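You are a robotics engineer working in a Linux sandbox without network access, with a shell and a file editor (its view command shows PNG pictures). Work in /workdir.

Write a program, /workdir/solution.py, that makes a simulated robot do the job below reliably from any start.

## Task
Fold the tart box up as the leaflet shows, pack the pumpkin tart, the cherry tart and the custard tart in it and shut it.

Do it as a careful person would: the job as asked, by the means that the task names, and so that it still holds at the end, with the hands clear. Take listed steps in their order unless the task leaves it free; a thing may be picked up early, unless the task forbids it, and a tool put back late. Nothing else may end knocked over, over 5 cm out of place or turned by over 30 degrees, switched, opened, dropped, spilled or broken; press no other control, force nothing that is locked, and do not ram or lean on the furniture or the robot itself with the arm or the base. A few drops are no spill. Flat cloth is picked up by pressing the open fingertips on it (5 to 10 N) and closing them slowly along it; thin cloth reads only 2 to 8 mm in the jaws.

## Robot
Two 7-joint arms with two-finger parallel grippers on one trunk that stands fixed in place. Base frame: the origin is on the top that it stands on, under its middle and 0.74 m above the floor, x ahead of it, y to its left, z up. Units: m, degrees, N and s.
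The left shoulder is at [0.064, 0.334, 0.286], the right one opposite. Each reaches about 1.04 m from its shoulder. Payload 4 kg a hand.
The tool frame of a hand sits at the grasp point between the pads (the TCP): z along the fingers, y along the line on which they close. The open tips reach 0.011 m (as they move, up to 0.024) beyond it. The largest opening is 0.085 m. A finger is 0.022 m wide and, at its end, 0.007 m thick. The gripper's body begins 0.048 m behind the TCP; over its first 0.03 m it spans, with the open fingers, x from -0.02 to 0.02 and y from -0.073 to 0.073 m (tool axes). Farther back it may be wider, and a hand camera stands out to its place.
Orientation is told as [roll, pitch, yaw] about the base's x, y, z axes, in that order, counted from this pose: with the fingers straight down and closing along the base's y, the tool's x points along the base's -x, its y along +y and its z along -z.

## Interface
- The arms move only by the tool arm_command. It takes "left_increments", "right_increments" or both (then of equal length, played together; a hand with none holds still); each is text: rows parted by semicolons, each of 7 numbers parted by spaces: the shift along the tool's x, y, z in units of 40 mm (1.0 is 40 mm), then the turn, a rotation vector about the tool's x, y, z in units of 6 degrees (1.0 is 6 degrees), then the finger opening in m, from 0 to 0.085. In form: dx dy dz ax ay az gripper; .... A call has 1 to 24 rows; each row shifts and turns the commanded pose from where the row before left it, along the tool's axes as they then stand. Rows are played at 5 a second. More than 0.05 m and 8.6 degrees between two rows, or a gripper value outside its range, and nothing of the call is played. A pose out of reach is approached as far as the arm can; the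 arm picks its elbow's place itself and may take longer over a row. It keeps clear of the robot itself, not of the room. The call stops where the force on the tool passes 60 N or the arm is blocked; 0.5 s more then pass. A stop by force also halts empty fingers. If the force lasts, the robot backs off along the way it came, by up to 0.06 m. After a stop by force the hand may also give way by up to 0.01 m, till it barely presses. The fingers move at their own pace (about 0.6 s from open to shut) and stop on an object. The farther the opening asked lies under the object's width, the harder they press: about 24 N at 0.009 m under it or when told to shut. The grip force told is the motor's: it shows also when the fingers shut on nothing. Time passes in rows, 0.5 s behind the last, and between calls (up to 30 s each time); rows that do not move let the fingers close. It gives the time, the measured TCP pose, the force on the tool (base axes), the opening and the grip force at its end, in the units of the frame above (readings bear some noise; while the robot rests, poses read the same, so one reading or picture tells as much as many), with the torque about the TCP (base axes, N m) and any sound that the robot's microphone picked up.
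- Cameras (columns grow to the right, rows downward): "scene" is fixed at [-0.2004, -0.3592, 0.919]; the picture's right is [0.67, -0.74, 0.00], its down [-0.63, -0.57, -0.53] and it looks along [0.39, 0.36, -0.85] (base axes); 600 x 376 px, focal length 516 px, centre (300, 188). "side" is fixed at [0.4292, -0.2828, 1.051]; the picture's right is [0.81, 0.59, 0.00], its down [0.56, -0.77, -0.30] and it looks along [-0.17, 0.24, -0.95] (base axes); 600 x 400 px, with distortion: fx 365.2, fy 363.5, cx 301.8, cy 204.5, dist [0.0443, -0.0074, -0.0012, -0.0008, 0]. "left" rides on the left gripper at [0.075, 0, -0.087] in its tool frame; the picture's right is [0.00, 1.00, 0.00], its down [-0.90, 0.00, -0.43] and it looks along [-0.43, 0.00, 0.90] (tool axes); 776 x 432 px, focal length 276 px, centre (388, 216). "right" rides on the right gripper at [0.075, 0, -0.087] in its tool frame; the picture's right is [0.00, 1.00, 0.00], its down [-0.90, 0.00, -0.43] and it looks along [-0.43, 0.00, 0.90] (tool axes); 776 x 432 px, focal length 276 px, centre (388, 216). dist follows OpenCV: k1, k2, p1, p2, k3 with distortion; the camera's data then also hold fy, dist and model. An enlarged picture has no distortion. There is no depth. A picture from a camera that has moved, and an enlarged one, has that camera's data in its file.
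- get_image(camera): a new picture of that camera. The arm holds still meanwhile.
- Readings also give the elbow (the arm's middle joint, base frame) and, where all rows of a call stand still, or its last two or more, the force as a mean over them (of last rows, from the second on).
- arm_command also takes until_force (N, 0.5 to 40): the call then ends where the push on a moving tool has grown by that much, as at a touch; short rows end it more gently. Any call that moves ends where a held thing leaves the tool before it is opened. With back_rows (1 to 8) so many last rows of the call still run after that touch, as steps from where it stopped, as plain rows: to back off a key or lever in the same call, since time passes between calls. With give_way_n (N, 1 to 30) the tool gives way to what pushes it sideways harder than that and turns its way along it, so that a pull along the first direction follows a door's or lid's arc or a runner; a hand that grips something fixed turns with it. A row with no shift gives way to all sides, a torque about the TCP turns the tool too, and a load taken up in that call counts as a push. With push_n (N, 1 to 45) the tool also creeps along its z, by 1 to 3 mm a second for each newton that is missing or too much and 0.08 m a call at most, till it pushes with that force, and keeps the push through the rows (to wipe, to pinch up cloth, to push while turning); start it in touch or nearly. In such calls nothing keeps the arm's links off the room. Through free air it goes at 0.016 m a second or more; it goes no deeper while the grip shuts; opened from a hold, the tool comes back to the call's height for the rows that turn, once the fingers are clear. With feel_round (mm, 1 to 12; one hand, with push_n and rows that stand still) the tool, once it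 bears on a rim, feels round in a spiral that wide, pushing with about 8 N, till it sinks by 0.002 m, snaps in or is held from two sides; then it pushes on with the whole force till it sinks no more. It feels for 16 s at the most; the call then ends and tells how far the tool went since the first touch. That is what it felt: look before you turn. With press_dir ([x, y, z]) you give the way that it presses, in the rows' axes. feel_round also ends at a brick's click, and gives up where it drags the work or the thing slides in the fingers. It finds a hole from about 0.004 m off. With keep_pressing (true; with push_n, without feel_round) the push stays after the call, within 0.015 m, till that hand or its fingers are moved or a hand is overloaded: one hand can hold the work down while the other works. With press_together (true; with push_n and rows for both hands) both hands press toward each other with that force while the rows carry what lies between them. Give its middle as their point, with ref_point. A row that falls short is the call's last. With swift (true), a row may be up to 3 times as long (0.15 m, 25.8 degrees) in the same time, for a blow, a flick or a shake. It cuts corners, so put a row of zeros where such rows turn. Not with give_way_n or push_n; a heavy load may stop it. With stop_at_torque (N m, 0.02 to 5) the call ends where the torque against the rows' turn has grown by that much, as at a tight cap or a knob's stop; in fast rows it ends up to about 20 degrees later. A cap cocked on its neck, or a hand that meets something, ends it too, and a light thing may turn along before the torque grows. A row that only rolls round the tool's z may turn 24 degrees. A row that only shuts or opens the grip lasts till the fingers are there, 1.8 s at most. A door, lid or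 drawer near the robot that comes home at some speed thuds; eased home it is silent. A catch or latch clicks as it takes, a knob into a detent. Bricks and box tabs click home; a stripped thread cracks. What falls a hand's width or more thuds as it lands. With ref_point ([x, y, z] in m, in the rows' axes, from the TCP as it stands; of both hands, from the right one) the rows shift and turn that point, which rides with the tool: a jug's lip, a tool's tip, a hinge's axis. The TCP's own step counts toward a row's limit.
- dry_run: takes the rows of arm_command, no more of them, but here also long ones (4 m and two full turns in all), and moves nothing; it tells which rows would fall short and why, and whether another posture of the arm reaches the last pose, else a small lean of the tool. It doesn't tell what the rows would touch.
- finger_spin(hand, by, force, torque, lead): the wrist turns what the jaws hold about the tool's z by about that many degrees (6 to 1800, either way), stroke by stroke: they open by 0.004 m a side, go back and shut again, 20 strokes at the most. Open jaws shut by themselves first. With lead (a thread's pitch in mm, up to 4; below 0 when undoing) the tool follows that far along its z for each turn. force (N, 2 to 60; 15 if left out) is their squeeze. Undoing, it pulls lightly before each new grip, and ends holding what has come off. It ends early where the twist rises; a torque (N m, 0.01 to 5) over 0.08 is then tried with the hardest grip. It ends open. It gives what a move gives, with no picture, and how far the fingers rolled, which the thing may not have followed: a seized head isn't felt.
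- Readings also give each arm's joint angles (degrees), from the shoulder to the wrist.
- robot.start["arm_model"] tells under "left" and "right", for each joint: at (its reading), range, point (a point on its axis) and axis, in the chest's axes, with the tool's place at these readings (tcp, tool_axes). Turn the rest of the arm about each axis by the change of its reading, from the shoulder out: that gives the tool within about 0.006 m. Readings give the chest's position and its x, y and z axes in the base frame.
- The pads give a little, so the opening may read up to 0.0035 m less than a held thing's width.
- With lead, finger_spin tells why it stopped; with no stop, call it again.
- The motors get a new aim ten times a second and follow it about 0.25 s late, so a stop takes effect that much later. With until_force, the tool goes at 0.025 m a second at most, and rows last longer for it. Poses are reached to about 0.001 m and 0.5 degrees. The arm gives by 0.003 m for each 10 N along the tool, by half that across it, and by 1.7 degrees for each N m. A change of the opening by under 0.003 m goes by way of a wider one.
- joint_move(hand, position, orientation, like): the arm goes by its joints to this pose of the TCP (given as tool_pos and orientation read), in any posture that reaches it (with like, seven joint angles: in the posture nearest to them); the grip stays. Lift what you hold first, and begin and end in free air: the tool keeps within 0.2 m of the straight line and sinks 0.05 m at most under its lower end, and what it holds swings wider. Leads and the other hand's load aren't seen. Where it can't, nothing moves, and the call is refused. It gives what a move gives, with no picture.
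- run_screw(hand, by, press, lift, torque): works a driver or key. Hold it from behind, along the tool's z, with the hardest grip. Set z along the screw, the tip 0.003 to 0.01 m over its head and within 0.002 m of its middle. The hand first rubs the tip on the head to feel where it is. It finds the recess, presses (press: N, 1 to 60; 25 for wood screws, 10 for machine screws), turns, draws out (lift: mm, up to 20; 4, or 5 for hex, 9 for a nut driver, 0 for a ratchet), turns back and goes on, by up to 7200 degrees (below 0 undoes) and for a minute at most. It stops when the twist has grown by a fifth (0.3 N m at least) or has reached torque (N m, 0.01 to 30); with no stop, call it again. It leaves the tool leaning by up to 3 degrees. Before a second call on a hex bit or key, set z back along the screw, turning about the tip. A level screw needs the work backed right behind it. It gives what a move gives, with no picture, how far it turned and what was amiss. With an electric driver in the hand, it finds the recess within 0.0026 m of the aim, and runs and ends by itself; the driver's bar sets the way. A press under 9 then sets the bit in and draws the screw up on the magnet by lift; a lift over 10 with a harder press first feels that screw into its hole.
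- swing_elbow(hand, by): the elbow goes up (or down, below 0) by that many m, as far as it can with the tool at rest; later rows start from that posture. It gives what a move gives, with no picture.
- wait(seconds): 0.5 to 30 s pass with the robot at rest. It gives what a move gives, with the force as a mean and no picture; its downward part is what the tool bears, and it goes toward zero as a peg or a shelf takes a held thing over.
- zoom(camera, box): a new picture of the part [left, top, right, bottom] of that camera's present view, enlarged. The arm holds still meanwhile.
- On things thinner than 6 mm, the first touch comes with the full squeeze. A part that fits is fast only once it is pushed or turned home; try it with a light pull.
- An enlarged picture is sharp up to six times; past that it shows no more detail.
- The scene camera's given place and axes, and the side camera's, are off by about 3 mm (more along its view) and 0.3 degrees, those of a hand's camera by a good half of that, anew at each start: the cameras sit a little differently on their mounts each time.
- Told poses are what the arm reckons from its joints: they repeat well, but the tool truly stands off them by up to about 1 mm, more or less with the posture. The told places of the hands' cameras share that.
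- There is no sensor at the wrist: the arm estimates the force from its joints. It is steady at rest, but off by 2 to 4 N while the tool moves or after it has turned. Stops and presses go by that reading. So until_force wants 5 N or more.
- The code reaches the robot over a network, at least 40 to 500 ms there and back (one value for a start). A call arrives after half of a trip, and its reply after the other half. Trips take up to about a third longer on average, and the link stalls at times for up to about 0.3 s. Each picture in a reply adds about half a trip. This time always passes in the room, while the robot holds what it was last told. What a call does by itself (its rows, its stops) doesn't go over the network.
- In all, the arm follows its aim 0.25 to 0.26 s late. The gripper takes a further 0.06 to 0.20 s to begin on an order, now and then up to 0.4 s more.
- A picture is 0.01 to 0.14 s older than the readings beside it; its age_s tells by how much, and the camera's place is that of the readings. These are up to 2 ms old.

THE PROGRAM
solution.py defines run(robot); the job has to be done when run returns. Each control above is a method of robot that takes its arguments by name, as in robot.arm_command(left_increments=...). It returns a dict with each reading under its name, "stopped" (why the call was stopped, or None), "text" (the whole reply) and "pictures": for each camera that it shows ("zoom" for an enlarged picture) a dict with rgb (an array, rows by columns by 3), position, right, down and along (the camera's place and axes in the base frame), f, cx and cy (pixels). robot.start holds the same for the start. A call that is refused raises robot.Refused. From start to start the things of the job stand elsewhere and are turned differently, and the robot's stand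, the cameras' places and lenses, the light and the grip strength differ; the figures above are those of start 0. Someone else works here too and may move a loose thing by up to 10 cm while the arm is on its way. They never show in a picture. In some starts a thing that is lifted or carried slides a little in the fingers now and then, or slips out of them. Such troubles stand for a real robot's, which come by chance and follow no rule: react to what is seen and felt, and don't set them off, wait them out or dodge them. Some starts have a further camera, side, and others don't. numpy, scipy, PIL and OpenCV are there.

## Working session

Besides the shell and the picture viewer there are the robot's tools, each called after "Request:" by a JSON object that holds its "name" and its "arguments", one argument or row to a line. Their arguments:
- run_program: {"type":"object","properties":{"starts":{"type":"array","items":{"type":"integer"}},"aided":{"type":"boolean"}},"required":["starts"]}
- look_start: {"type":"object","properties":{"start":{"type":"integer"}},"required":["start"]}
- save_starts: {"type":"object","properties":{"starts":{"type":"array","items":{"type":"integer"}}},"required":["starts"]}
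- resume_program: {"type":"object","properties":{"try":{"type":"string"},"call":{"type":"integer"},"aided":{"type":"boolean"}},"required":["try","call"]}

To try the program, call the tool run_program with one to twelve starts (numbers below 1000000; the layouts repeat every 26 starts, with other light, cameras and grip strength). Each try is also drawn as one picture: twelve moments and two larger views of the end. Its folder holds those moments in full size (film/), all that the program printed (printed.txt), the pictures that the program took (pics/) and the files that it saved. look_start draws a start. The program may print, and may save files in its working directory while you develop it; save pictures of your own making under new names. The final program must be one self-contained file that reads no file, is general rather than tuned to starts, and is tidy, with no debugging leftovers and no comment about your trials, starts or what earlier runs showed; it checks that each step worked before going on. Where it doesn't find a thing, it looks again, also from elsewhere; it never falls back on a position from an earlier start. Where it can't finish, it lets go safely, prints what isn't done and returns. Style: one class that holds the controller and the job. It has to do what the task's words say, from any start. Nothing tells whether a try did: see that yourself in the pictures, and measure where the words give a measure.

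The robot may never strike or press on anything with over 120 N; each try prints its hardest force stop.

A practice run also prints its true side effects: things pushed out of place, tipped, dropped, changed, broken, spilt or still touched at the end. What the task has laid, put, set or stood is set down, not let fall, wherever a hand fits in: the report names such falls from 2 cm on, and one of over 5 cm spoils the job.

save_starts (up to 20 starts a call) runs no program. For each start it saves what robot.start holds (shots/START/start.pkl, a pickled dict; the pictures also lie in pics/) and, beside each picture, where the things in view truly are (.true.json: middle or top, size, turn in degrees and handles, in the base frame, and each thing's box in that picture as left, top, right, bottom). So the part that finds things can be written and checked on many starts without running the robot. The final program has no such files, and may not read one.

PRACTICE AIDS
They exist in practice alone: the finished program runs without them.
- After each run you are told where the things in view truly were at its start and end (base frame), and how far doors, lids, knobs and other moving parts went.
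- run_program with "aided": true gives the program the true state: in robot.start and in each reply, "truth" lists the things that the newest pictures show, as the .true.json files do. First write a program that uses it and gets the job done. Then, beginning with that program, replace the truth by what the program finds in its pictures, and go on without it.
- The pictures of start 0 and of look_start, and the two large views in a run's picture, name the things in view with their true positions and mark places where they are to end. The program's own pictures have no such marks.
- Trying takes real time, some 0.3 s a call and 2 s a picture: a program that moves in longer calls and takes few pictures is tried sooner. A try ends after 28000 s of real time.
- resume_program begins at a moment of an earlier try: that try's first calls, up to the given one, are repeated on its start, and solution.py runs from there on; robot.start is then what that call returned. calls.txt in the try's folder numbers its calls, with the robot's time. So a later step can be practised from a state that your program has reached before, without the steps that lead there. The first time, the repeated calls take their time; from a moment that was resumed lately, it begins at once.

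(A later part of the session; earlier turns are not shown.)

```bash
cd /workdir; cat dev/lib.py; cat dev/ops.py
```

```text
import numpy as np, cv2, time
from scipy.spatial.transform import Rotation as Rot, Slerp
from PIL import Image
np.set_printoptions(precision=4, suppress=True, linewidth=200)
R0=np.diag([-1.,1.,-1.])
def rpy(r,p,y): return Rot.from_euler('xyz',[r,p,y],degrees=True).as_matrix()@R0
def to_rpy(R): return Rot.from_matrix(R@R0).as_euler('xyz',degrees=True)
def rot(axis,deg):
    a=np.array(axis,float); return Rot.from_rotvec(a/np.linalg.norm(a)*np.radians(deg)).as_matrix()
def unit(v): v=np.array(v,float); return v/np.linalg.norm(v)
def frame(z,x):
    z=unit(z); x=np.array(x,float); x=unit(x-z*(x@z)); return np.column_stack([x,np.cross(z,x),z])
HANDS=('left','right')
class Dev:
    def __init__(s,robot):
        s.robot=robot; s.r=dict(robot.start); s.T={}; s.n=0; s.model=robot.start.get('arm_model') or ARM_MODEL
        s.take(robot.start)
        s.cmd={h:s.pose(h) for h in HANDS}
        s.grip={h:min(.085,max(0,s.r[h+'_grip_width'])) for h in HANDS}
        for h in HANDS:
            if s.grip[h]<0.003: s.grip[h]=0
    def take(s,r):
        s.r.update(r)
        if r.get('truth'):
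            for t in r['truth']: s.T[t['name'].replace('tart box ','')]=dict(t,at=s.r['time'])
        return r
    def pose(s,h): return np.array(s.r[h+'_tool_pos'],float),rpy(*s.r[h+'_orientation'])
    def sync(s):
        for h in HANDS: s.cmd[h]=s.pose(h)
    def plan(s,paths,step=0.04,turn=8.0):
        # paths: {hand:[(p,R,g),...]} equal lengths
        n=len(next(iter(paths.values()))); out={h:[] for h in paths}
        cur={h:s.cmd[h]+(s.grip[h],) for h in paths}
        for i in range(n):
            k=1; tg={}
            for h in paths:
                w=paths[h][i]; p,R=w[0],w[1]; g=w[2] if len(w)>2 and w[2] is not None else cur[h][2]
                p=cur[h][0] if p is None else np.array(p,float); R=cur[h][1] if R is None else R
                tg[h]=(p,R,g)
                k=max(k,int(np.ceil(np.linalg.norm(p-cur[h][0])/step-1e-6)),int(np.ceil(np.degrees(Rot.from_matrix(cur[h][1].T@R).magnitude())/turn-1e-6)))
            for h in paths:
                p,R,g=tg[h]; rv=Rot.from_matrix(cur[h][1].T@R).as_rotvec()
                for j in range(1,k+1):
                    out[h].append((cur[h][0]+(p-cur[h][0])*j/k,cur[h][1]@Rot.from_rotvec(rv*j/k).as_matrix(),g))
                cur[h]=tg[h]
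        return out
    def rows(s,h,ws):
        p,R=s.cmd[h]; o=[]
        for q,Q,g in ws:
            o.append(' '.join('%.5f'%v for v in [*(R.T@(q-p)/0.04),*(np.degrees(Rot.from_matrix(R.T@Q).as_rotvec())/6),g])); p,R=q,Q
        return ';'.join(o)
    def move(s,step=0.04,turn=8.0,quiet=True,tag='',left=None,right=None,**kw):
        paths={h:v for h,v in (('left',left),('right',right)) if v is not None}
        pl=s.plan(paths,step,turn); n=len(next(iter(pl.values())))
        i=0; again=0
        while i<n:
            r=s.take(s.robot.arm_command(**{h+'_increments':s.rows(h,pl[h][i:i+24]) for h in pl},**kw)); s.n+=1
            for h in pl:
                w=pl[h][i:i+24][-1]; s.cmd[h]=w[:2]; s.grip[h]=w[2]
            ex=[l.replace('the force on the tool changed by as much as was asked','TOUCH').split('; the commanded pose')[0] for l in extra(r)]
            if not quiet or [l for l in ex if 'TOUCH' not in l]:
                print(f'#{s.n} {tag}',*ex,*[s.brief(h) for h in pl])
            if r['stopped'] or kw.get('push_n') or kw.get('give_way_n') or 'out of reach' in r['text']:
                for h in pl: s.cmd[h]=s.pose(h)
                if 'out of reach' in r['text'] or 'blocked' in r['text']: raise RuntimeError('short')
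                if r['stopped'] and 'left the tool' in r['stopped'] and again<4:
                    again+=1; h=next(iter(pl)); k=i+int(np.argmin([np.linalg.norm(w[0]-s.cmd[h][0]) for w in pl[h][i:i+24]]))
                    rest={h:pl[h][k:] for h in pl}; pl=s.plan(rest,step,turn); n=len(pl[h]); i=0; continue
                if r['stopped']: return r
            i+=24
        return r
    def go(s,h,*ws,**kw): return s.move(**{h:list(ws)},**kw)
    def brief(s,h):
        p,R=s.pose(h); e=(p-s.cmd[h][0])*1000
        return f'| {h[0]} z={p[2]*1000:.1f} err={np.round(e,1)} {np.degrees(Rot.from_matrix(R.T@s.cmd[h][1]).magnitude()):.1f}d F={s.r[h+"_force"]} w={s.r[h+"_grip_width"]*1000:.1f}'
    def call(s,name,**kw):
        r=s.take(getattr(s.robot,name)(**kw)); s.n+=1; return r
    def pic(s,cam,name=None):
        r=s.call('get_image',camera=cam); P=r['pictures'][cam]
        if name: Image.fromarray(P['rgb']).save(name+'.png')
        return P
    def zoom_at(s,cam,P,pt,half,name=None):
        u=proj(P,pt); d=(np.array(pt)-P['position'])@P['along']; hw=half*P['f']/d; H,W=P['rgb'].shape[:2]; hh=hw*H/W
        b=[max(0,u[0]-hw),max(0,u[1]-hh),min(W,u[0]+hw),min(H,u[1]+hh)]
        r=s.call('zoom',camera=cam,box=[float(x) for x in b]); Z=r['pictures']['zoom']
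        if name: Image.fromarray(Z['rgb']).save(name+'.png')
        return Z
    def angles(s):
        now=s.r['time']
        if not hasattr(s,'was'): s.was={}
        o=[]
        for n,t in sorted(s.T.items()):
            if 'now' in t and now-t['at']<1.5 and abs(t['now']-s.was.get(n,0))>=.9:
                s.was[n]=t['now']; o.append(f"{n.replace('left ','L').replace('right ','R').replace(' ','_')}={t['now']:.0f}")
        return ' '.join(o)
    def box(s):
        b=s.T['tart box']; a=b['yaw']
        return np.array([*b['centre'][:2],0.]),rot([0,0,1],a)
def proj(P,X):
    d=np.array(X,float)-P['position']; z=d@P['along']
    return np.stack([P['cx']+P['f']*(d@P['right'])/z,P['cy']+P.get('fy',P['f'])*(d@P['down'])/z],-1)
class Kin:
    def __init__(k,model,chest):
        k.q0=np.radians(model['at']); k.pt=np.array(model['point'])+chest; k.ax=np.array(model['axis']); k.ax/=np.linalg.norm(k.ax,axis=1)[:,None]
        k.tcp=np.array(model['tcp'])+chest; k.Rt=np.array(model['tool_axes']).T; k.lim=np.radians(model['range'])
    def fk(k,q):
        R=np.eye(3); t=np.zeros(3); P=[];A=[]
        for i in range(7):
            P.append(R@k.pt[i]+t); A.append(R@k.ax[i])
            Q=cv2.Rodrigues(k.ax[i]*(q[i]-k.q0[i]))[0]
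            t=t+R@(k.pt[i]-Q@k.pt[i]); R=R@Q
        return R@k.tcp+t,R@k.Rt,np.array(P),np.array(A)
    def ik(k,p,R,q,up=0.5,it=60,side=np.zeros(3)):
        q=np.array(q,float)
        for _ in range(it):
            x,Q,P,A=k.fk(q); e=np.r_[p-x,0.3*Rot.from_matrix(R@Q.T).as_rotvec()]
            J=np.vstack([np.cross(A,x-P).T,0.3*A.T]); Jp=J.T@np.linalg.inv(J@J.T+1e-5*np.eye(6))
            g=np.zeros(7); g[:3]=np.cross(A[:3],P[3]-P[:3])@(np.array([0,0,1.])+side)
            dq=Jp@e+up*4*(g-Jp@J@g); dq*=min(1,.4/max(1e-9,abs(dq).max())); q=q+dq
        q=(q+np.pi)%(2*np.pi)-np.pi
        return q,np.linalg.norm(e)
def jmove(d,h,p,R,side=(0,0,0)):
    K=Kin(d.model[h],np.array([0,0,.2858])); q=np.radians(d.r[h+'_joint angles'])
    q,e=K.ik(np.array(p,float),R,q,side=np.array(side,float))
    r=d.call('joint_move',hand=h,position=[float(v) for v in p],orientation=[float(v) for v in to_rpy(R)],like=[float(v) for v in np.degrees(q)])
    d.cmd[h]=(np.array(p,float),R)
    if extra(r): print(f'#{d.n} jmove',h,np.round(r[h+'_joint angles']),*extra(r))
    return r
def extra(r): return [l for l in r['text'].split('\n') if not l.startswith(('left_','right_','chest','time','left joints','right joints','stops so'))]
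import builtins,pickle,os
_LOG=open('log.txt','w')
def print(*a,**k): builtins.print(*a,**k,file=_LOG,flush=True)
ARM_MODEL={'left': {'at': [41.82, 19.03, -2.4, 88.7, 0.87, 72.15, 135.64], 'range': [[-175.0, 175.0], [-126.0, 126.0], [-175.0, 175.0], [2.0, 145.0], [-175.0, 175.0], [-117.0, 117.0], [-175.0, 175.0]], 'point': [[0.06, 0.33, -0.1283], [0.0636, 0.334, 0.0], [0.119, 0.293, 0.1989], [0.1656, 0.2427, 0.3979], [0.3032, 0.0994, 0.3346], [0.3753, 0.0287, 0.3023], [0.3755, 0.0284, 0.1349]], 'axis': [[0.0, 0.0, -1.0], [0.6668, 0.7453, 0.0], [0.243, -0.2174, 0.9453], [0.6957, 0.7182, -0.0137], [0.6813, -0.6658, -0.3042], [0.6991, 0.715, 0.0008], [0.0023, -0.0011, -1.0]], 'slides': [False, False, False, False, False, False, False], 'tcp': [0.3759, 0.0282, -0.0072], 'tool_axes': [[-1.0, -0.0001, -0.0023], [-0.0001, 1.0, -0.0011], [0.0023, -0.0011, -1.0]]}, 'right': {'at': [-34.44, 22.48, -50.6, 101.87, 19.11, 64.68, 157.66], 'range': [[-175.0, 175.0], [-126.0, 126.0], [-175.0, 175.0], [2.0, 145.0], [-175.0, 175.0], [-117.0, 117.0], [-175.0, 175.0]], 'point': [[0.06, -0.33, -0.1283], [0.057, -0.3344, 0.0], [0.1197, -0.3852, 0.1944], [0.1846, -0.4248, 0.3907], [0.3574, -0.3473, 0.3034], [0.4459, -0.3107, 0.2581], [0.4459, -0.3106, 0.0907]], 'axis': [[0.0, 0.0, 1.0], [0.5656, 0.8247, 0.0], [-0.3154, 0.2163, -0.924], [-0.2298, 0.9273, 0.2955], [-0.8362, -0.3435, 0.4276], [-0.3802, 0.9249, -0.0004], [-0.0002, 0.0004, 1.0]], 'slides': [False, False, False, False, False, False, False], 'tcp': [0.4459, -0.3107, -0.0514], 'tool_axes': [[-1.0, -0.0001, -0.0002], [-0.0001, 1.0, -0.0004], [0.0002, -0.0004, -1.0]]}}
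def tip(w): return 0.011+np.sqrt(.05705**2-(w/2-.005)**2)-.043
def tcp(pt,R,off): return np.array(pt,float)-R@np.array(off,float)
def state(d,tag=''):
    b=d.T['tart box']; print('   ',tag,'box',b['centre'],b['yaw'],'tilt',b['tilt'],d.angles())
Z=np.array([0,0,1.]); OT=np.array([0,0,tip(0)])
class Ops(Dev):
    def look(s):
        s.pic('scene'); s.upd()
    def upd(s):
        T=s.T; b=T['tart box']; s.c=np.array([*b['centre'][:2],0.]); a=np.radians(b['yaw'])
        num=0;den=0
        for n,l in (('left side',(-84,0)),('right side',(84,0)),('front wall',(0,-76.5)),('back wall',(0,76.5))):
            if n in T and T[n]['at']==b['at']:
                v=np.array(T[n]['pivot'][:2])-s.c[:2]; e=np.arctan2(v[1],v[0])-np.arctan2(l[1],l[0])-a; num+=(e+np.pi)%(2*np.pi)-np.pi; den+=1
        a+=num/(den+1); s.B=rot(Z,np.degrees(a)); s.X=s.B[:,0]; s.Y=s.B[:,1]
    def W(s,x,y,z): return s.c+s.B@np.array([x,y,z],float)/1000
    def L(s,p): return s.B.T@(p-s.c)*1000
    def Rv(s,deg,lean=(0,0)):
        # vertical tool, camera towards box-frame azimuth deg
        a=np.radians(deg); return frame(-Z-s.B@np.array([*lean,0.]),s.B@[np.cos(a),np.sin(a),0])
    def up(s,h,z=.16):
        p,R=s.cmd[h]
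        if p[2]<z: s.go(h,(np.array([p[0],p[1],z]),R))
    def hover(s,h,pt,R,z=.15,side=(0,0,0)):
        s.up(h); jmove(s,h,tcp([pt[0],pt[1],z],R,OT),R,side)
    def park(s,h):
        s.up(h); sg=1 if h=='left' else -1; jmove(s,h,[.38,.27*sg,.3],frame(-Z,[1,0,0]))
    def hold(s,h,x,y,R,force=45,z=3):
        s.hover(h,s.W(x,y,0),R)
        s.go(h,(tcp(s.W(x,y,z+8),R,OT),R,0),(None,None))
        s.go(h,(tcp(s.W(x,y,z-8),R,OT),R,0),until_force=8)
        s.go(h,(None,None),(None,None),(None,None),push_n=force,keep_pressing=True)
    def log(s,h,tag):
        p,Q=s.pose(h); e=s.L(p+Q@OT); F=s.B.T@s.r[h+'_force']; b=s.T['tart box']
        print(f'#{s.n}',tag,'tip %.1f %.1f %.1f F %.1f %.1f %.1f'%(*e,*F),s.angles(),b['centre'],b['yaw'],b['tilt'])
    def fold(s,h,R,o,n,r,peak,wait,pre=13,rr=None):
        # flat flap: hinge point o (box mm), outward dir n, width r
        o=np.array([*o,0.]); n=np.array([*n,0.]); nw=s.B@n
        face=-nw*(.011 if abs(R[:,0]@nw)>.7 else .006)
        def at(u,z): return (tcp(s.W(*(o+n*u+Z*z)),R,OT)-face,R,0)
        s.hover(h,s.W(*(o+n*(r+18))),R)
        s.go(h,at(r+7,8),(None,None)); s.go(h,at(r+7,-6),until_force=6)
        z0=s.L(s.cmd[h][0]+R@OT)[2]+.1
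        s.go(h,at(r,z0),at(r-pre,z0),step=.006); s.log(h,'pre')
        arc=lambda a:at(r*np.cos(np.radians(a))-pre*np.cos(np.radians(a*1.5)),z0+r*np.sin(np.radians(a)))
        s.go(h,*[arc(a) for a in (5,10,15,20,25,30,35,40)],step=.005); s.log(h,'40')
        s.go(h,arc(45),at(r*.75,r*.8),at(r+6,r*.8),step=.01); s.log(h,'off')
        return at
    def side(s,h,sx,y,R,wait=15):
        at=s.fold(h,R,(84*sx,y),(sx,0),41.2,0,0)
        s.go(h,at(47,2),at(38,2),at(30,8),at(20,16),at(8,22),at(-5,23),at(-15,21),at(-23,19),step=.006); s.log(h,'over')
        s.call('wait',seconds=wait); s.log(h,'held')
        s.go(h,at(-15,25),at(20,25),step=.015); s.log(h,'rel')
    def ear(s,h,sx,sy,R,peak=150,wait=12,rho=28,z=14):
        def at(a,gap=0):
            a=np.radians(a); t=np.array([-sx*np.sin(a),sy*np.cos(a),0]); n=np.array([sx*np.cos(a),sy*np.sin(a),0]); nw=s.B@n
            hh=11*abs(nw@R[:,0])+13*abs(nw@R[:,1])
            return (tcp(s.W(*(np.array([sx*86,sy*73.3,z])+rho*t+(hh+1.5+gap)*n)),R,OT),R,0)
        s.hover(h,at(0,14)[0],R)
        s.go(h,at(0,14))
        s.go(h,*[at(a) for a in np.arange(0,peak+1,10)],step=.012); s.log(h,'ear peak')
        s.call('wait',seconds=wait)
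        s.go(h,*[at(a) for a in np.arange(peak,70,-15)]); s.up(h); s.log(h,'ear rel')
    def drag(s,h,c1,yaw1,at=(0,0),az=0,force=20):
        R=s.Rv(az); o=[0,0,tip(.085)]
        s.hover(h,s.W(*at,0),R)
        s.go(h,(tcp(s.W(*at,11),R,o),R,.085),(None,None)); s.go(h,(tcp(s.W(*at,-6),R,o),R,.085),until_force=8)
        s.go(h,(None,None),(None,None),push_n=force)
        B1=rot(Z,yaw1); p,R=s.cmd[h]; D=B1@s.B.T
        s.go(h,(np.array([*c1,0])+D@(p-s.c),D@R),push_n=force,step=.01,turn=4,quiet=False)
        s.up(h); s.look(); s.log(h,'dragged')
    def reach(s,h,pt,R,rmin=.262):
        S=np.array([.06,.33 if h=='left' else -.33,0]); v=pt-R[:,2]*.333-S; v[2]=0; dd=np.linalg.norm(v)
        if dd>=rmin: return R
        return frame(R[:,2]-v/dd*(rmin-dd)/.333,R[:,0])
    def ear2(s,h,sx,sy,R,peak=160,rho=28,z=14):
        def at(a,gap=0,z=z):
            a=np.radians(a); t=np.array([-sx*np.sin(a),sy*np.cos(a),0]); n=np.array([sx*np.cos(a),sy*np.sin(a),0]); nw=s.B@n
            hh=11*abs(nw@R[:,0])+13*abs(nw@R[:,1]); p=s.W(*(np.array([sx*86,sy*73.3,z])+rho*t+(hh+1.5+gap)*n)); Q=s.reach(h,p,R)
            return (tcp(p,Q,OT),Q,0)
        s.up(h); jmove(s,h,*at(0,14,70)[:2])
        s.go(h,at(0,14),*[at(a) for a in np.arange(0,peak+1,20)],at(peak),at(peak),at(peak),step=.02); s.log(h,'ear peak')
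        s.go(h,*[at(a) for a in (140,115,90)],at(85,0,100)); s.log(h,'ear rel')
    def chain(s):
        a=np.radians(np.cumsum([s.T[n]['now'] for n in ('front wall','wall top','inner wall')]))
        L=np.array([41.3,6.7,39.5]); return -76.5-(L*np.cos(a)).sum(),1.5+(L*np.sin(a)).sum()
    def snap(s,name,cam='scene',at=(0,0,20),half=.16):
        if not hasattr(s,'P'): s.P={}
        if cam not in s.P or cam in HANDS: s.P[cam]=s.pic(cam)
        s.zoom_at(cam,s.P[cam],s.W(*at),half,name)
    def T_(s,x,y,z,R,g=0): return (tcp(s.W(x,y,z),R,OT),R,g)
    def rise(s,*hs,z=.11):
        s.move(**{h:[(np.array([*s.cmd[h][0][:2],max(z,s.cmd[h][0][2]+.02)]),None)] for h in hs})
        for h in hs: s.cmd[h]=s.pose(h)
    def press(s,h,x,y,R,force=45,z=3,g=0,keep=True):
        o=[0,0,tip(g)]
        s.go(h,(tcp(s.W(x,y,z+7),R,o),R,g)); s.go(h,(tcp(s.W(x,y,z-8),R,o),R,g),until_force=8)
        s.go(h,(None,None),(None,None),(None,None),push_n=force,keep_pressing=keep)
    def flap(s,h,R,o,n,r,peak,wait,pre=13):
        o=np.array([*o,0.]); n=np.array([*n,0.])
        def at(u,z): return s.T_(*(o+n*(u+11)+Z*z),R)
        s.go(h,at(r+6,6)); s.go(h,at(r+6,-6),until_force=6)
        z0=s.L(s.cmd[h][0]+R@OT)[2]+.1
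        arc=lambda a:at(r*np.cos(np.radians(a))-pre*np.cos(np.radians(a*1.5)),z0+r*np.sin(np.radians(a)))
        s.go(h,at(r-2,z0),at(r-pre+4,z0),*[arc(a) for a in (0,0,7,14,21,28,35,42)]); s.log(h,'42')
        s.go(h,at(r*.8,r*.6),at(r+5,r*.5),at(r+5,1.5),at(r,1.5)); s.log(h,'off')
        k=r/41.2; rho=.6*r+1; a=np.radians(peak-4)
        s.go(h,*[at(u*k-2,z*k) for u,z in ((36,2),(30,7),(25,12),(20,16),(8,22),(-5,23),(-14,21))],at(rho*np.cos(a)-4.5,rho*np.sin(a)-.5),step=.008); s.log(h,'over')
        s.call('wait',seconds=wait); s.log(h,'held')
        s.go(h,at(-12*k,25*k),at(20,25*k)); s.log(h,'rel')
    def carry(s,h,x,y,az,poses,z=12):
        R=s.Rv(az)
        s.go(h,s.T_(x,y,70,R,.03),s.T_(x,y,z,R,.03),(None,None,0),(None,None),(None,None),quiet=False)
        p,R=s.cmd[h]; l=s.B.T@(p-s.c); Rl=s.B.T@R; ws=[]
        y0=np.degrees(np.arctan2(s.B[1,0],s.B[0,0])); piv=np.array([0,.06,0]); c0=s.c+s.B@piv
        for c1,y1 in poses:
            c1=np.array([*c1,0]); n=int(max(abs(y1-y0)/8,np.linalg.norm(c1-c0)/.02))+1
            for t in np.arange(1,n+1)/n:
                B=rot(Z,y0+(y1-y0)*t); ws.append((c0+(c1-c0)*t+B@(l-piv),B@Rl))
            c0,y0=c1,y1
        s.go(h,*ws,quiet=False); s.go(h,(None,None,.03),(None,None),(None,None)); s.rise(h); s.look(); s.log(h,'carried')
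```

```bash
cd /workdir; for f in e9 front_a front_b e18 e19 e20 e21; do echo "=== $f"; cat dev/$f.py; done
```

```text
=== e9
def run(robot):
    t0=time.time()
    d=Ops(robot); d.look()
    d.park('left'); d.drag('right',(.29,.075),90,(0,0),180); d.park('right')
    d.hold('left',45,-30,d.Rv(-20)); d.look()
    d.side('right',-1,-30,d.Rv(180))
    d.up('right'); d.park('left')
    d.hold('right',-45,-40,d.Rv(180)); d.look()
    d.side('left',1,-40,d.Rv(-0))
    d.up('right'); d.park('left'); d.hold('right',-50,50,d.Rv(180),20); d.look()
    d.ear('left',1,-1,d.Rv(-30),160,3)
    d.park('right'); d.hold('left',50,50,d.Rv(-30),20); d.look()
    d.ear('right',-1,-1,d.Rv(-150),160,3)
    d.park('right'); d.hold('left',50,-30,d.Rv(-20),20); d.look()
    d.ear('right',-1,1,d.Rv(180),160,3)
    d.park('left'); d.hold('right',-50,-50,d.Rv(-160),20); d.look()
    d.ear('left',1,1,d.Rv(-30,(0,-.2)),160,3)
    d.park('left'); d.park('right'); P=d.pic('scene'); d.zoom_at('scene',P,d.W(0,0,0),.25,'a'); d.log('left','end'); print(time.time()-t0)
=== front_a
def run(robot):
    d=Ops(robot); d.look(); h='right'
    RW=d.Rv(-90); R=d.Rv(0)
    def at(y,z): return (tcp(d.W(-10,y-11,z),RW,OT),RW,0)
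    def C(y,z,w=0): return (tcp(d.W(-10,y,z),R,[0,0,tip(w/1000)]),R,w/1000)
    d.go(h,at(-170,20),at(-170,4)); d.go(h,at(-170,-5),until_force=6); d.log(h,'down')
    z0=d.L(d.cmd[h][0]+RW@OT)[2]+.1
    d.go(h,at(-164,z0),at(-156,z0),at(-156,z0+5),at(-155,z0+12),at(-153,20),at(-150,28),at(-146,36),step=.008); d.log(h,'lift')
    d.go(h,at(-139,38),at(-130,36),step=.01); d.log(h,'curl')
    d.go(h,at(-122,34),at(-115,34),step=.01); d.log(h,'curl')
    for aa in ((48,56,66,76),(88,98,108),(115,120)):
        d.go(h,*[at(-76.5-51*np.cos(a)+2,1.5+51*np.sin(a)) for a in np.radians(aa)]); d.log(h,'carry')
    pass
    d.go(h,C(-50,46),turn=8.4); d.log(h,'spun')
    d.go(h,C(-56,47,12),C(-62,47,24),C(-69,47,36),C(-69,47,36)); d.log(h,'opened')
    pass
    def S(w,z,ya=-79): return C(ya+w/2,z,w)
    for pts in (((36,41,-86),(36,38,-81),(36,34)),((32,27),(28,21)),((24,15),(20.5,13)),((0,13),(0,14),(0,15)),((0,17),(0,19))):
        r_=d.go(h,*[S(*p) if p[0]>9 else (S(9.7,p[1])[0]-Z*.0003,R,0) for p in pts],quiet=False); d.log(h,'squeeze')
    d.snap('squeezed')
    d.go(h,(None,None,.03),(None,None),(None,None)); d.log(h,'open')
    d.up(h,.12); d.log(h,'up'); d.snap('done')
=== front_b
def run(robot):
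    d=Ops(robot); d.look(); h='right'; R=d.Rv(0)
    def C(y,z,w=0): return (tcp(d.W(-10,y,z),R,[0,0,tip(w/1000)]),R,w/1000)
    d.cmd[h]=C(-69,47,36)[:2]; d.grip[h]=.036
    def S(w,z,ya=-79): return C(ya+w/2,z,w)
    def Q(y,z): return (tcp(d.W(-10,y,z),R,[0,0,tip(.015)]),R,0)
    d.go(h,S(36,41,-86),S(36,38,-81),S(36,32),S(36,26),S(32,20),S(32,12),S(32,5)); d.log(h,'down')
    d.go(h,S(26,5),S(20,5),Q(-71,5),Q(-72,5),Q(-72,5),quiet=False); d.log(h,'squeeze')
    for y,z in ((-75,5),(-78,5),(-76,9),(-76,13),(-76,17),(-75,21)):
        if d.T['inner wall']['now']>80: break
        d.go(h,Q(y,z),Q(y,z),quiet=False); d.log(h,'squeeze')
    d.go(h,(None,None,.03),(None,None),(None,None)); d.log(h,'open')
    d.up(h,.12); d.log(h,'up'); d.snap('done')
=== e18
def corner(a,b,L=144.4,r=0):
    a,b=np.radians([a,a+b]); return 76.5+40.9*np.cos(a)+L*np.cos(b)-r*np.sin(b),1.5+40.9*np.sin(a)+L*np.sin(b)+r*np.cos(b)
def flap2(s,h,R,o,n,last,wait,pre=13,r=32.7):
    o=np.array([*o,0.]); n=np.array([*n,0.])
    def at(u,z): return s.T_(*(o+n*(u+11)+Z*z),R)
    s.go(h,at(r+6,6)); s.go(h,at(r+6,-6),until_force=6)
    z0=s.L(s.cmd[h][0]+R@OT)[2]+.1
    arc=lambda a:at(r*np.cos(np.radians(a))-pre*np.cos(np.radians(a*1.5)),z0+r*np.sin(np.radians(a)))
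    s.go(h,at(r-2,z0),at(r-pre+4,z0),*[arc(a) for a in (0,0,7,14,21,28,35,42)],at(r*.8,r*.6),at(r+5,r*.5),at(r+5,1.5),at(r,1.5),*[at(u,z) for u,z in [(26,2),(22,5.5),(18,9.5),(14,13),(4,17)]+last],step=.012); s.log(h,'over')
    if wait: s.call('wait',seconds=wait)
    s.go(h,at(min(last[-1][0]+10,-8),20),at(25,22),at(25,60)); s.log(h,'rel')
def prep(d):
    h='right'; d.park('left')
    d.carry(h,-84,10,90,[((.24,.115),93),((.24,.115),-90),((.18,.135),-90)])
    A,Bk=d.Rv(0),d.Rv(180)
    d.go(h,d.T_(-84,100,85,d.Rv(90)),d.T_(130,205,70,A)); jmove(d,'left',*d.T_(-35,205,90,d.Rv(180,(-.15,0)))[:2])
    d.press('left',-35,205,d.Rv(180,(-.15,0))); d.look()
    flap2(d,'right',A,(79.6,205),(1,0),[(-5,18)],0)
    d.rise('left','right',z=.09)
    d.move(right=[d.T_(35,205,70,d.Rv(0,(.15,0)))],left=[d.T_(-130,205,70,d.Rv(180,(0,.1)))])
    d.press('right',35,205,d.Rv(0,(.15,0))); d.look()
    flap2(d,'left',d.Rv(180,(0,.1)),(-79.6,205),(-1,0),[(-5,18)],0)
    d.rise('left','right',z=.09)
    RH=d.Rv(0,(0,-.25)); RW=d.Rv(90)
    d.move(right=[d.T_(35,205,70,d.Rv(0,(.15,0))),d.T_(0,160,70,RH)],left=[d.T_(-130,310,70,d.Rv(135)),d.T_(0,310,70,RW)])
    d.press('right',0,160,RH); d.look()
    flap2(d,'left',RW,(0,260.3),(0,1),[(-6,18),(-13,17),(-19,14),(-27,12),(-31,8),(-31,6)],8,14)
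    d.rise('left','right',z=.11); d.park('left')
    d.go(h,d.T_(84,10,85,d.Rv(90)))
    d.carry(h,84,10,90,[((.25,.12),-90),((.29,.115),-10)])
    RH=d.Rv(0,(0,-.45)); d.go(h,d.T_(0,-18,70,RH)); d.press(h,0,-18,RH,30); d.look()
    h='left'; R=d.Rv(0); RW=d.Rv(90)
    def pin(a,b,g=0,up=0):
        y,z=corner(a,b,142.9); t=np.radians(a+b+8); n=np.array([-np.sin(t),np.cos(t)])
        return d.T_(0,y+n[0]*(9+up),z+n[1]*(9+up),d.Rv(0,(0,-np.tan(t))),g)
    def ea(a,gap=0,z=14,rho=30):
        a=np.radians(a); t=np.array([-np.sin(a),np.cos(a),0]); n=np.array([np.cos(a),np.sin(a),0])
        return d.T_(*(np.array([86,73.3,z])+rho*t+(11*abs(n[0])+12*abs(n[1])+1.5+gap)*n),R)
    def at(y,z): return d.T_(0,y+11,z,RW)
    jmove(d,h,*ea(80,8,70)[:2]); d.go(h,ea(80,8),*[ea(a) for a in (80,100,120,140,155,165)]); d.call('wait',seconds=2)
    d.go(h,ea(140),ea(110),ea(88),ea(88,0,70)); d.log(h,'ear')
    d.go(h,pin(0,0,.03,50),pin(0,0,.03),pin(0,0),(None,None),(None,None),*[pin(*x) for x in ((0,4),(2,10),(6,13),(14,14),(22,14),(26,14))]); d.log(h,'lift')
    d.go(h,pin(20,10),pin(13,4),pin(13,4,.03),pin(13,4,.03),pin(13,4,.03,45)); d.log(h,'let go')
    d.go(h,at(275,100),at(275,15)); ws=[]
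    for a,b,pre,low in ((10,2,-3,24),(17,12,-3,28),(28,15,-2,28),(40,17,0,28),(52,18,0,28),(64,20,0,28),(76,22,0,28),(86,26,-8,28),(90,38,-15,25)):
        y,z=corner(a,b); ws.append(at(y-pre,z-low))
    d.go(h,*ws,step=.03); d.log(h,'up'); d.call('wait',seconds=6); d.log(h,'held')
    d.go(h,at(y+50,z-10),at(190,125),at(200,220)); d.log(h,'rel')
    d.rise('right',z=.12)
def shut(d):
    d.look(); a,b=d.T['back wall']['now'],d.T['lid']['now']; print('rest',a,b,[d.T[n+' lid wing']['now'] for n in HANDS])
    RR=d.Rv(180,(-.06,0)); RL=d.Rv(0,(.06,0))
    def both(x,a,b,r=27,dz=0):
        y,z=corner(a,b,130,r); return dict(left=[d.T_(x+11,y,z-12+dz,RL)],right=[d.T_(-x-11,y,z-12+dz,RR)])
    def seq(*ms): return {h:[m[h][0] for m in ms] for h in HANDS}
    m=both(118,a,b,23,50)
    d.go('left',m['left'][0]); d.go('right',d.T_(-60,-30,200,d.Rv(0))); jmove(d,'right',*m['right'][0][:2])
    d.move(**seq(both(118,a,b,23),both(104,a,b,23))); d.snap('a',at=(0,50,80),half=.2)
    d.move(**seq(*[both(x,a,b,r) for x,r in ((98,24),(92,25),(86,26),(81,27),(76,27))])); d.log('left','squeezed'); d.log('right','')
    for t in (.15,.3,.45,.6,.72,.84,.92,1):
        tot=a+b+(161-a-b)*t; aa=min(90,a+(tot-a-b)*.6)
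        d.move(**both(76,aa,tot-aa),step=.02); d.log('left','carry %d %d'%(aa,tot-aa))
    d.snap('b',at=(0,0,40),half=.16)
    d.move(**seq(both(84,90,71),both(100,90,71),both(100,90,71,27,70))); d.log('left','free')
    d.call('wait',seconds=3); d.look(); d.log('left','free')
    d.go('right',d.T_(-130,-40,130,RR)); d.go('left',d.T_(10,-35,130,RL),d.T_(10,-35,85,RL))
    for z in (70,60,50,43,39):
        d.go('left',d.T_(10,-35,z,RL),until_force=15); d.log('left','press')
    d.call('wait',seconds=5); d.go('left',d.T_(10,-35,60,RL),d.T_(120,-35,150,RL)); d.log('left','off')
    for k in range(3): d.call('wait',seconds=8); d.look(); print(d.T['lid']['now'],d.T['back wall']['now'],d.angles())
    d.snap('c',at=(0,0,40),half=.14)
def run(robot):
    d=Ops(robot); d.look(); prep(d); print('prep done',d.n); shut(d)
=== e19
def corner(a,b,L=144.4,r=0):
    a,b=np.radians([a,a+b]); return 76.5+40.9*np.cos(a)+L*np.cos(b)-r*np.sin(b),1.5+40.9*np.sin(a)+L*np.sin(b)+r*np.cos(b)
def shut(d):
    d.look(); a,b=d.T['back wall']['now'],d.T['lid']['now']; print('rest',a,b,[d.T[n+' lid wing']['now'] for n in HANDS])
    RL=d.Rv(180,(-.06,0)); RR=d.Rv(0,(.06,0))
    def both(x,a,b,r=27,dz=0):
        y,z=corner(a,b,130,r); return dict(left=[d.T_(-x-11,y,z-12+dz,RL)],right=[d.T_(x+11,y,z-12+dz,RR)])
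    def seq(*ms): return {h:[m[h][0] for m in ms] for h in HANDS}
    m=both(118,a,b,23,50)
    d.go('right',d.T_(130,-60,150,RR),m['right'][0]); d.go('left',m['left'][0])
    d.move(**seq(both(118,a,b,23),both(104,a,b,23))); d.snap('a',at=(0,50,80),half=.2)
    d.move(**seq(*[both(x,a,b,r) for x,r in ((98,24),(92,25),(86,26),(81,27),(76,27))])); d.log('left','squeezed'); d.log('right','')
    for t in (.15,.3,.45,.6,.72,.84,.92,1):
        tot=a+b+(161-a-b)*t; aa=min(90,a+(tot-a-b)*.6)
        d.move(**both(76,aa,tot-aa),step=.02); d.log('left','carry %d %d'%(aa,tot-aa))
    d.snap('b',at=(0,0,40),half=.16)
    d.move(**seq(both(84,90,71),both(100,90,71),both(100,90,71,27,70))); d.log('left','free')
    d.call('wait',seconds=3); d.look(); d.log('left','free')
    d.go('left',d.T_(-130,-20,150,RL)); d.go('right',d.T_(10,-35,130,RR),d.T_(10,-35,100,RR))
    for z in (70,60,50,43,39):
        d.go('right',d.T_(10,-35,z,RR),until_force=15); d.log('right','press')
    d.call('wait',seconds=5); d.go('right',d.T_(10,-35,60,RR),d.T_(120,-35,150,RR)); d.log('left','off')
    for k in range(3): d.call('wait',seconds=8); d.look(); print(d.T['lid']['now'],d.T['back wall']['now'],d.angles())
    d.snap('c',at=(0,0,40),half=.14)

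def run(robot):
    d=Ops(robot); d.look(); h='left'; RW=d.Rv(90)
    def at(y,z): return d.T_(0,y+11,z,RW)
    def pol(r,a,low): a=np.radians(a); return at(76.5+r*np.cos(a),1.5+r*np.sin(a)-low)
    def pin(a,b,g=0,up=0):
        y,z=corner(a,b,142.9); t=np.radians(a+b+8); n=np.array([-np.sin(t),np.cos(t)])
        return d.T_(0,y+n[0]*(9+up),z+n[1]*(9+up),d.Rv(0,(0,-np.tan(t))),g)
    d.go(h,pin(0,0,.03,50),pin(0,0,.03),pin(0,0),(None,None),(None,None),*[pin(*x) for x in ((2,2),(8,4),(15,4),(22,4),(29,4),(35,4))],*[(None,None)]*5); d.log(h,'lift')
    d.go(h,pin(24,3),pin(14,0),pin(14,0,.03),pin(14,0,.03),pin(14,0,.03,45)); d.log(h,'let go')
    d.go(h,at(272,100),at(272,8)); d.log(h,'behind')
    d.go(h,at(260,8),*[pol(181,a,24) for a in (10,13,17,22,30,40)]); d.log(h,'pass2')
    d.go(h,*[pol(181.5,a,26) for a in (50,60,70,80)]); d.log(h,'pass2'); ws=[]
    for a,b,pre,low in ((76,22,0,28),(86,26,-8,28),(90,38,-15,25)):
        y,z=corner(a,b); ws.append(at(y-pre,z-low))
    d.go(h,*ws,step=.03); d.log(h,'up'); d.call('wait',seconds=6); d.log(h,'held')
    d.go(h,at(y+50,z-10),at(190,125),at(200,220)); d.log(h,'rel')
    d.rise('right',z=.09); d.park('left'); d.look()
    if d.T['back wall']['now']<30: return
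    d.carry('right',0,-73,0,[((.35,.04),-90)])
    print('prep done',d.n); shut(d)
=== e20
def corner(a,b,L=144.4,r=0):
    a,b=np.radians([a,a+b]); return 76.5+40.9*np.cos(a)+L*np.cos(b)-r*np.sin(b),1.5+40.9*np.sin(a)+L*np.sin(b)+r*np.cos(b)
def crease(d):
    h='left'; RW=d.Rv(90); RS=d.Rv(-90,(0,-.3))
    def at(y,z): return d.T_(0,y+11,z,RW)
    d.rise('right',z=.1)
    d.move(right=[d.T_(0,-100,75,RS),d.T_(0,-100,15,RS),d.T_(0,-90,15,RS)],left=[at(205,150),at(205,120),at(185,120)])
    d.go(h,*[at(*corner(a,b,120)) for a,b in ((58,18),(68,22),(78,28),(88,35),(90,43),(90,50))],step=.03); d.log(h,'lid')
    d.call('wait',seconds=12); d.log(h,'held')
    d.go(h,*[at(*corner(a,b,120)) for a,b in ((85,38),(70,28),(52,18))],at(175,150),at(185,215)); d.log(h,'rel')
    d.go('right',d.T_(0,-105,15,RS),d.T_(0,-105,80,RS))
def pack(d,h,name,x,y,az):
    t=np.array(d.T[name]['centre']); R=frame(-Z,rot(Z,-10)@[1,0,0]); R=d.reach(h,t,R); o=[0,0,tip(.053)]
    P=lambda z,g:(tcp([t[0],t[1],z],R,o),R,g)
    d.go(h,P(.09,.072),P(.014,.072),P(.014,.048),(None,None),(None,None),quiet=False); print(d.r[h+'_finger_force'])
    R2=d.Rv(az); a=np.degrees(np.arctan2(-R2[1,0],-R2[0,0])-np.arctan2(-R[1,0],-R[0,0])); R2=rot(Z,a)@R
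    Q=lambda z,g:(tcp(d.W(x,y,z),R2,o),R2,g)
    d.go(h,P(.09,.048),Q(85,.048),Q(12,.048),quiet=False)
    d.go(h,Q(7.5,.048),Q(7,.048),Q(7,.060),(None,None),Q(90,.060),quiet=False); d.look(); print(name,d.L(np.array(d.T[name]['centre'])))
def shut(d):
    d.look(); a,b=d.T['back wall']['now'],d.T['lid']['now']; print('rest',a,b,[d.T[n+' lid wing']['now'] for n in HANDS])
    def both(x,a,b,r=27,dz=0,t=.2):
        RL=d.Rv(180,(-.06,t)); RR=d.Rv(0,(.06,t))
        y,z=corner(a,b,130,r); return dict(left=[d.T_(-x-11,y-12*t,z-12+dz,RL)],right=[d.T_(x+11,y-12*t,z-12+dz,RR)])
    def seq(*ms): return {h:[m[h][0] for m in ms] for h in HANDS}
    m=both(118,a,b,23,50)
    d.go('right',d.T_(130,-40,150,d.Rv(0)),m['right'][0]); d.go('left',m['left'][0])
    d.move(**seq(both(118,a,b,23),both(104,a,b,23),*[both(x,a,b,r) for x,r in ((98,24),(92,25),(86,26),(81,27),(76,27))])); d.log('left','squeezed')
    for aa,bb,t in ((a+3,b+10,.05),(a+12,b+17,-.1),(a+24,b+21,-.2),(86,50,-.2),(90,57,-.2),(90,64,-.2),(90,70,-.2)):
        d.move(**both(76,aa,bb,t=t),step=.02); d.log('left','carry %d %d'%(aa,bb))
    d.snap('b',at=(0,0,40),half=.16)
    d.move(**seq(both(84,90,70,t=-.2),both(104,90,70,t=-.2),both(104,90,70,27,70,-.2))); d.log('left','free')
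    d.call('wait',seconds=3); d.look(); d.log('left','free'); RR=d.Rv(0,(.06,0))
    d.go('left',d.T_(-130,-20,150,d.Rv(180,(-.06,0)))); d.go('right',d.T_(10,-35,130,RR),d.T_(10,-35,100,RR))
    for z in (70,60,50,43,39):
        d.go('right',d.T_(10,-35,z,RR),until_force=15); d.log('right','press')
    d.call('wait',seconds=5); d.go('right',d.T_(10,-35,60,RR),d.T_(120,-35,150,RR)); d.log('left','off')
    for k in range(3): d.call('wait',seconds=6); d.look(); print(d.T['lid']['now'],d.T['back wall']['now'],d.angles())
    d.snap('c',at=(0,0,40),half=.14)
def run(robot):
    d=Ops(robot); d.look(); crease(d); d.park('left'); d.look()
    d.go('right',d.T_(0,-80,80,d.Rv(0)))
    d.carry('right',0,-73,0,[((.35,.04),-90)])
    pack(d,'right','cherry tart',43,18,0); pack(d,'right','custard tart',-43,18,0)
    print('prep done',d.n); shut(d)
=== e21
def corner(a,b,L=144.4,r=0):
    a,b=np.radians([a,a+b]); return 76.5+40.9*np.cos(a)+L*np.cos(b)-r*np.sin(b),1.5+40.9*np.sin(a)+L*np.sin(b)+r*np.cos(b)
def shut(d):
    d.look(); d.c=np.array([.291,.041,0]); d.B=rot(Z,-90); 
    def both(x,a,b,r=27,dz=0,t=.2):
        RL=d.Rv(180,(-.06,t)); RR=d.Rv(0,(.06,t))
        y,z=corner(a,b,130,r); return dict(left=[d.T_(-x-11,y-12*t,z-12+dz,RL)],right=[d.T_(x+11,y-12*t,z-12+dz,RR)])
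    def seq(*ms): return {h:[m[h][0] for m in ms] for h in HANDS}
    for h in HANDS: d.cmd[h]=both(76,90,64,t=-.2)[h][0][:2]
    for aa,bb,t in ((90,66,-.1),(90,70,0)):
        d.move(**both(76,aa,bb,t=t),step=.02); d.log('left','carry %d %d'%(aa,bb))
    d.snap('b',at=(0,0,40),half=.16)
    d.move(**seq(both(84,90,70,t=0),both(104,90,70,t=0),both(104,90,70,27,70,0))); d.log('left','free')
    d.call('wait',seconds=3); d.look(); d.log('left','free'); RR=d.Rv(0,(.06,0))
    d.go('left',d.T_(-130,40,150,d.Rv(180,(-.06,0)))); d.go('right',d.T_(10,-35,130,RR),d.T_(10,-35,100,RR))
    for z in (70,60,50,43,39):
        d.go('right',d.T_(10,-35,z,RR),until_force=15); d.log('right','press')
    d.call('wait',seconds=5); d.go('right',d.T_(10,-35,60,RR),d.T_(120,-35,150,RR)); d.log('left','off')
    for k in range(3): d.call('wait',seconds=6); d.look(); print(d.T['lid']['now'],d.T['back wall']['now'],d.angles())
    d.snap('c',at=(0,0,40),half=.14)
def run(robot):
    d=Ops(robot); shut(d)
```

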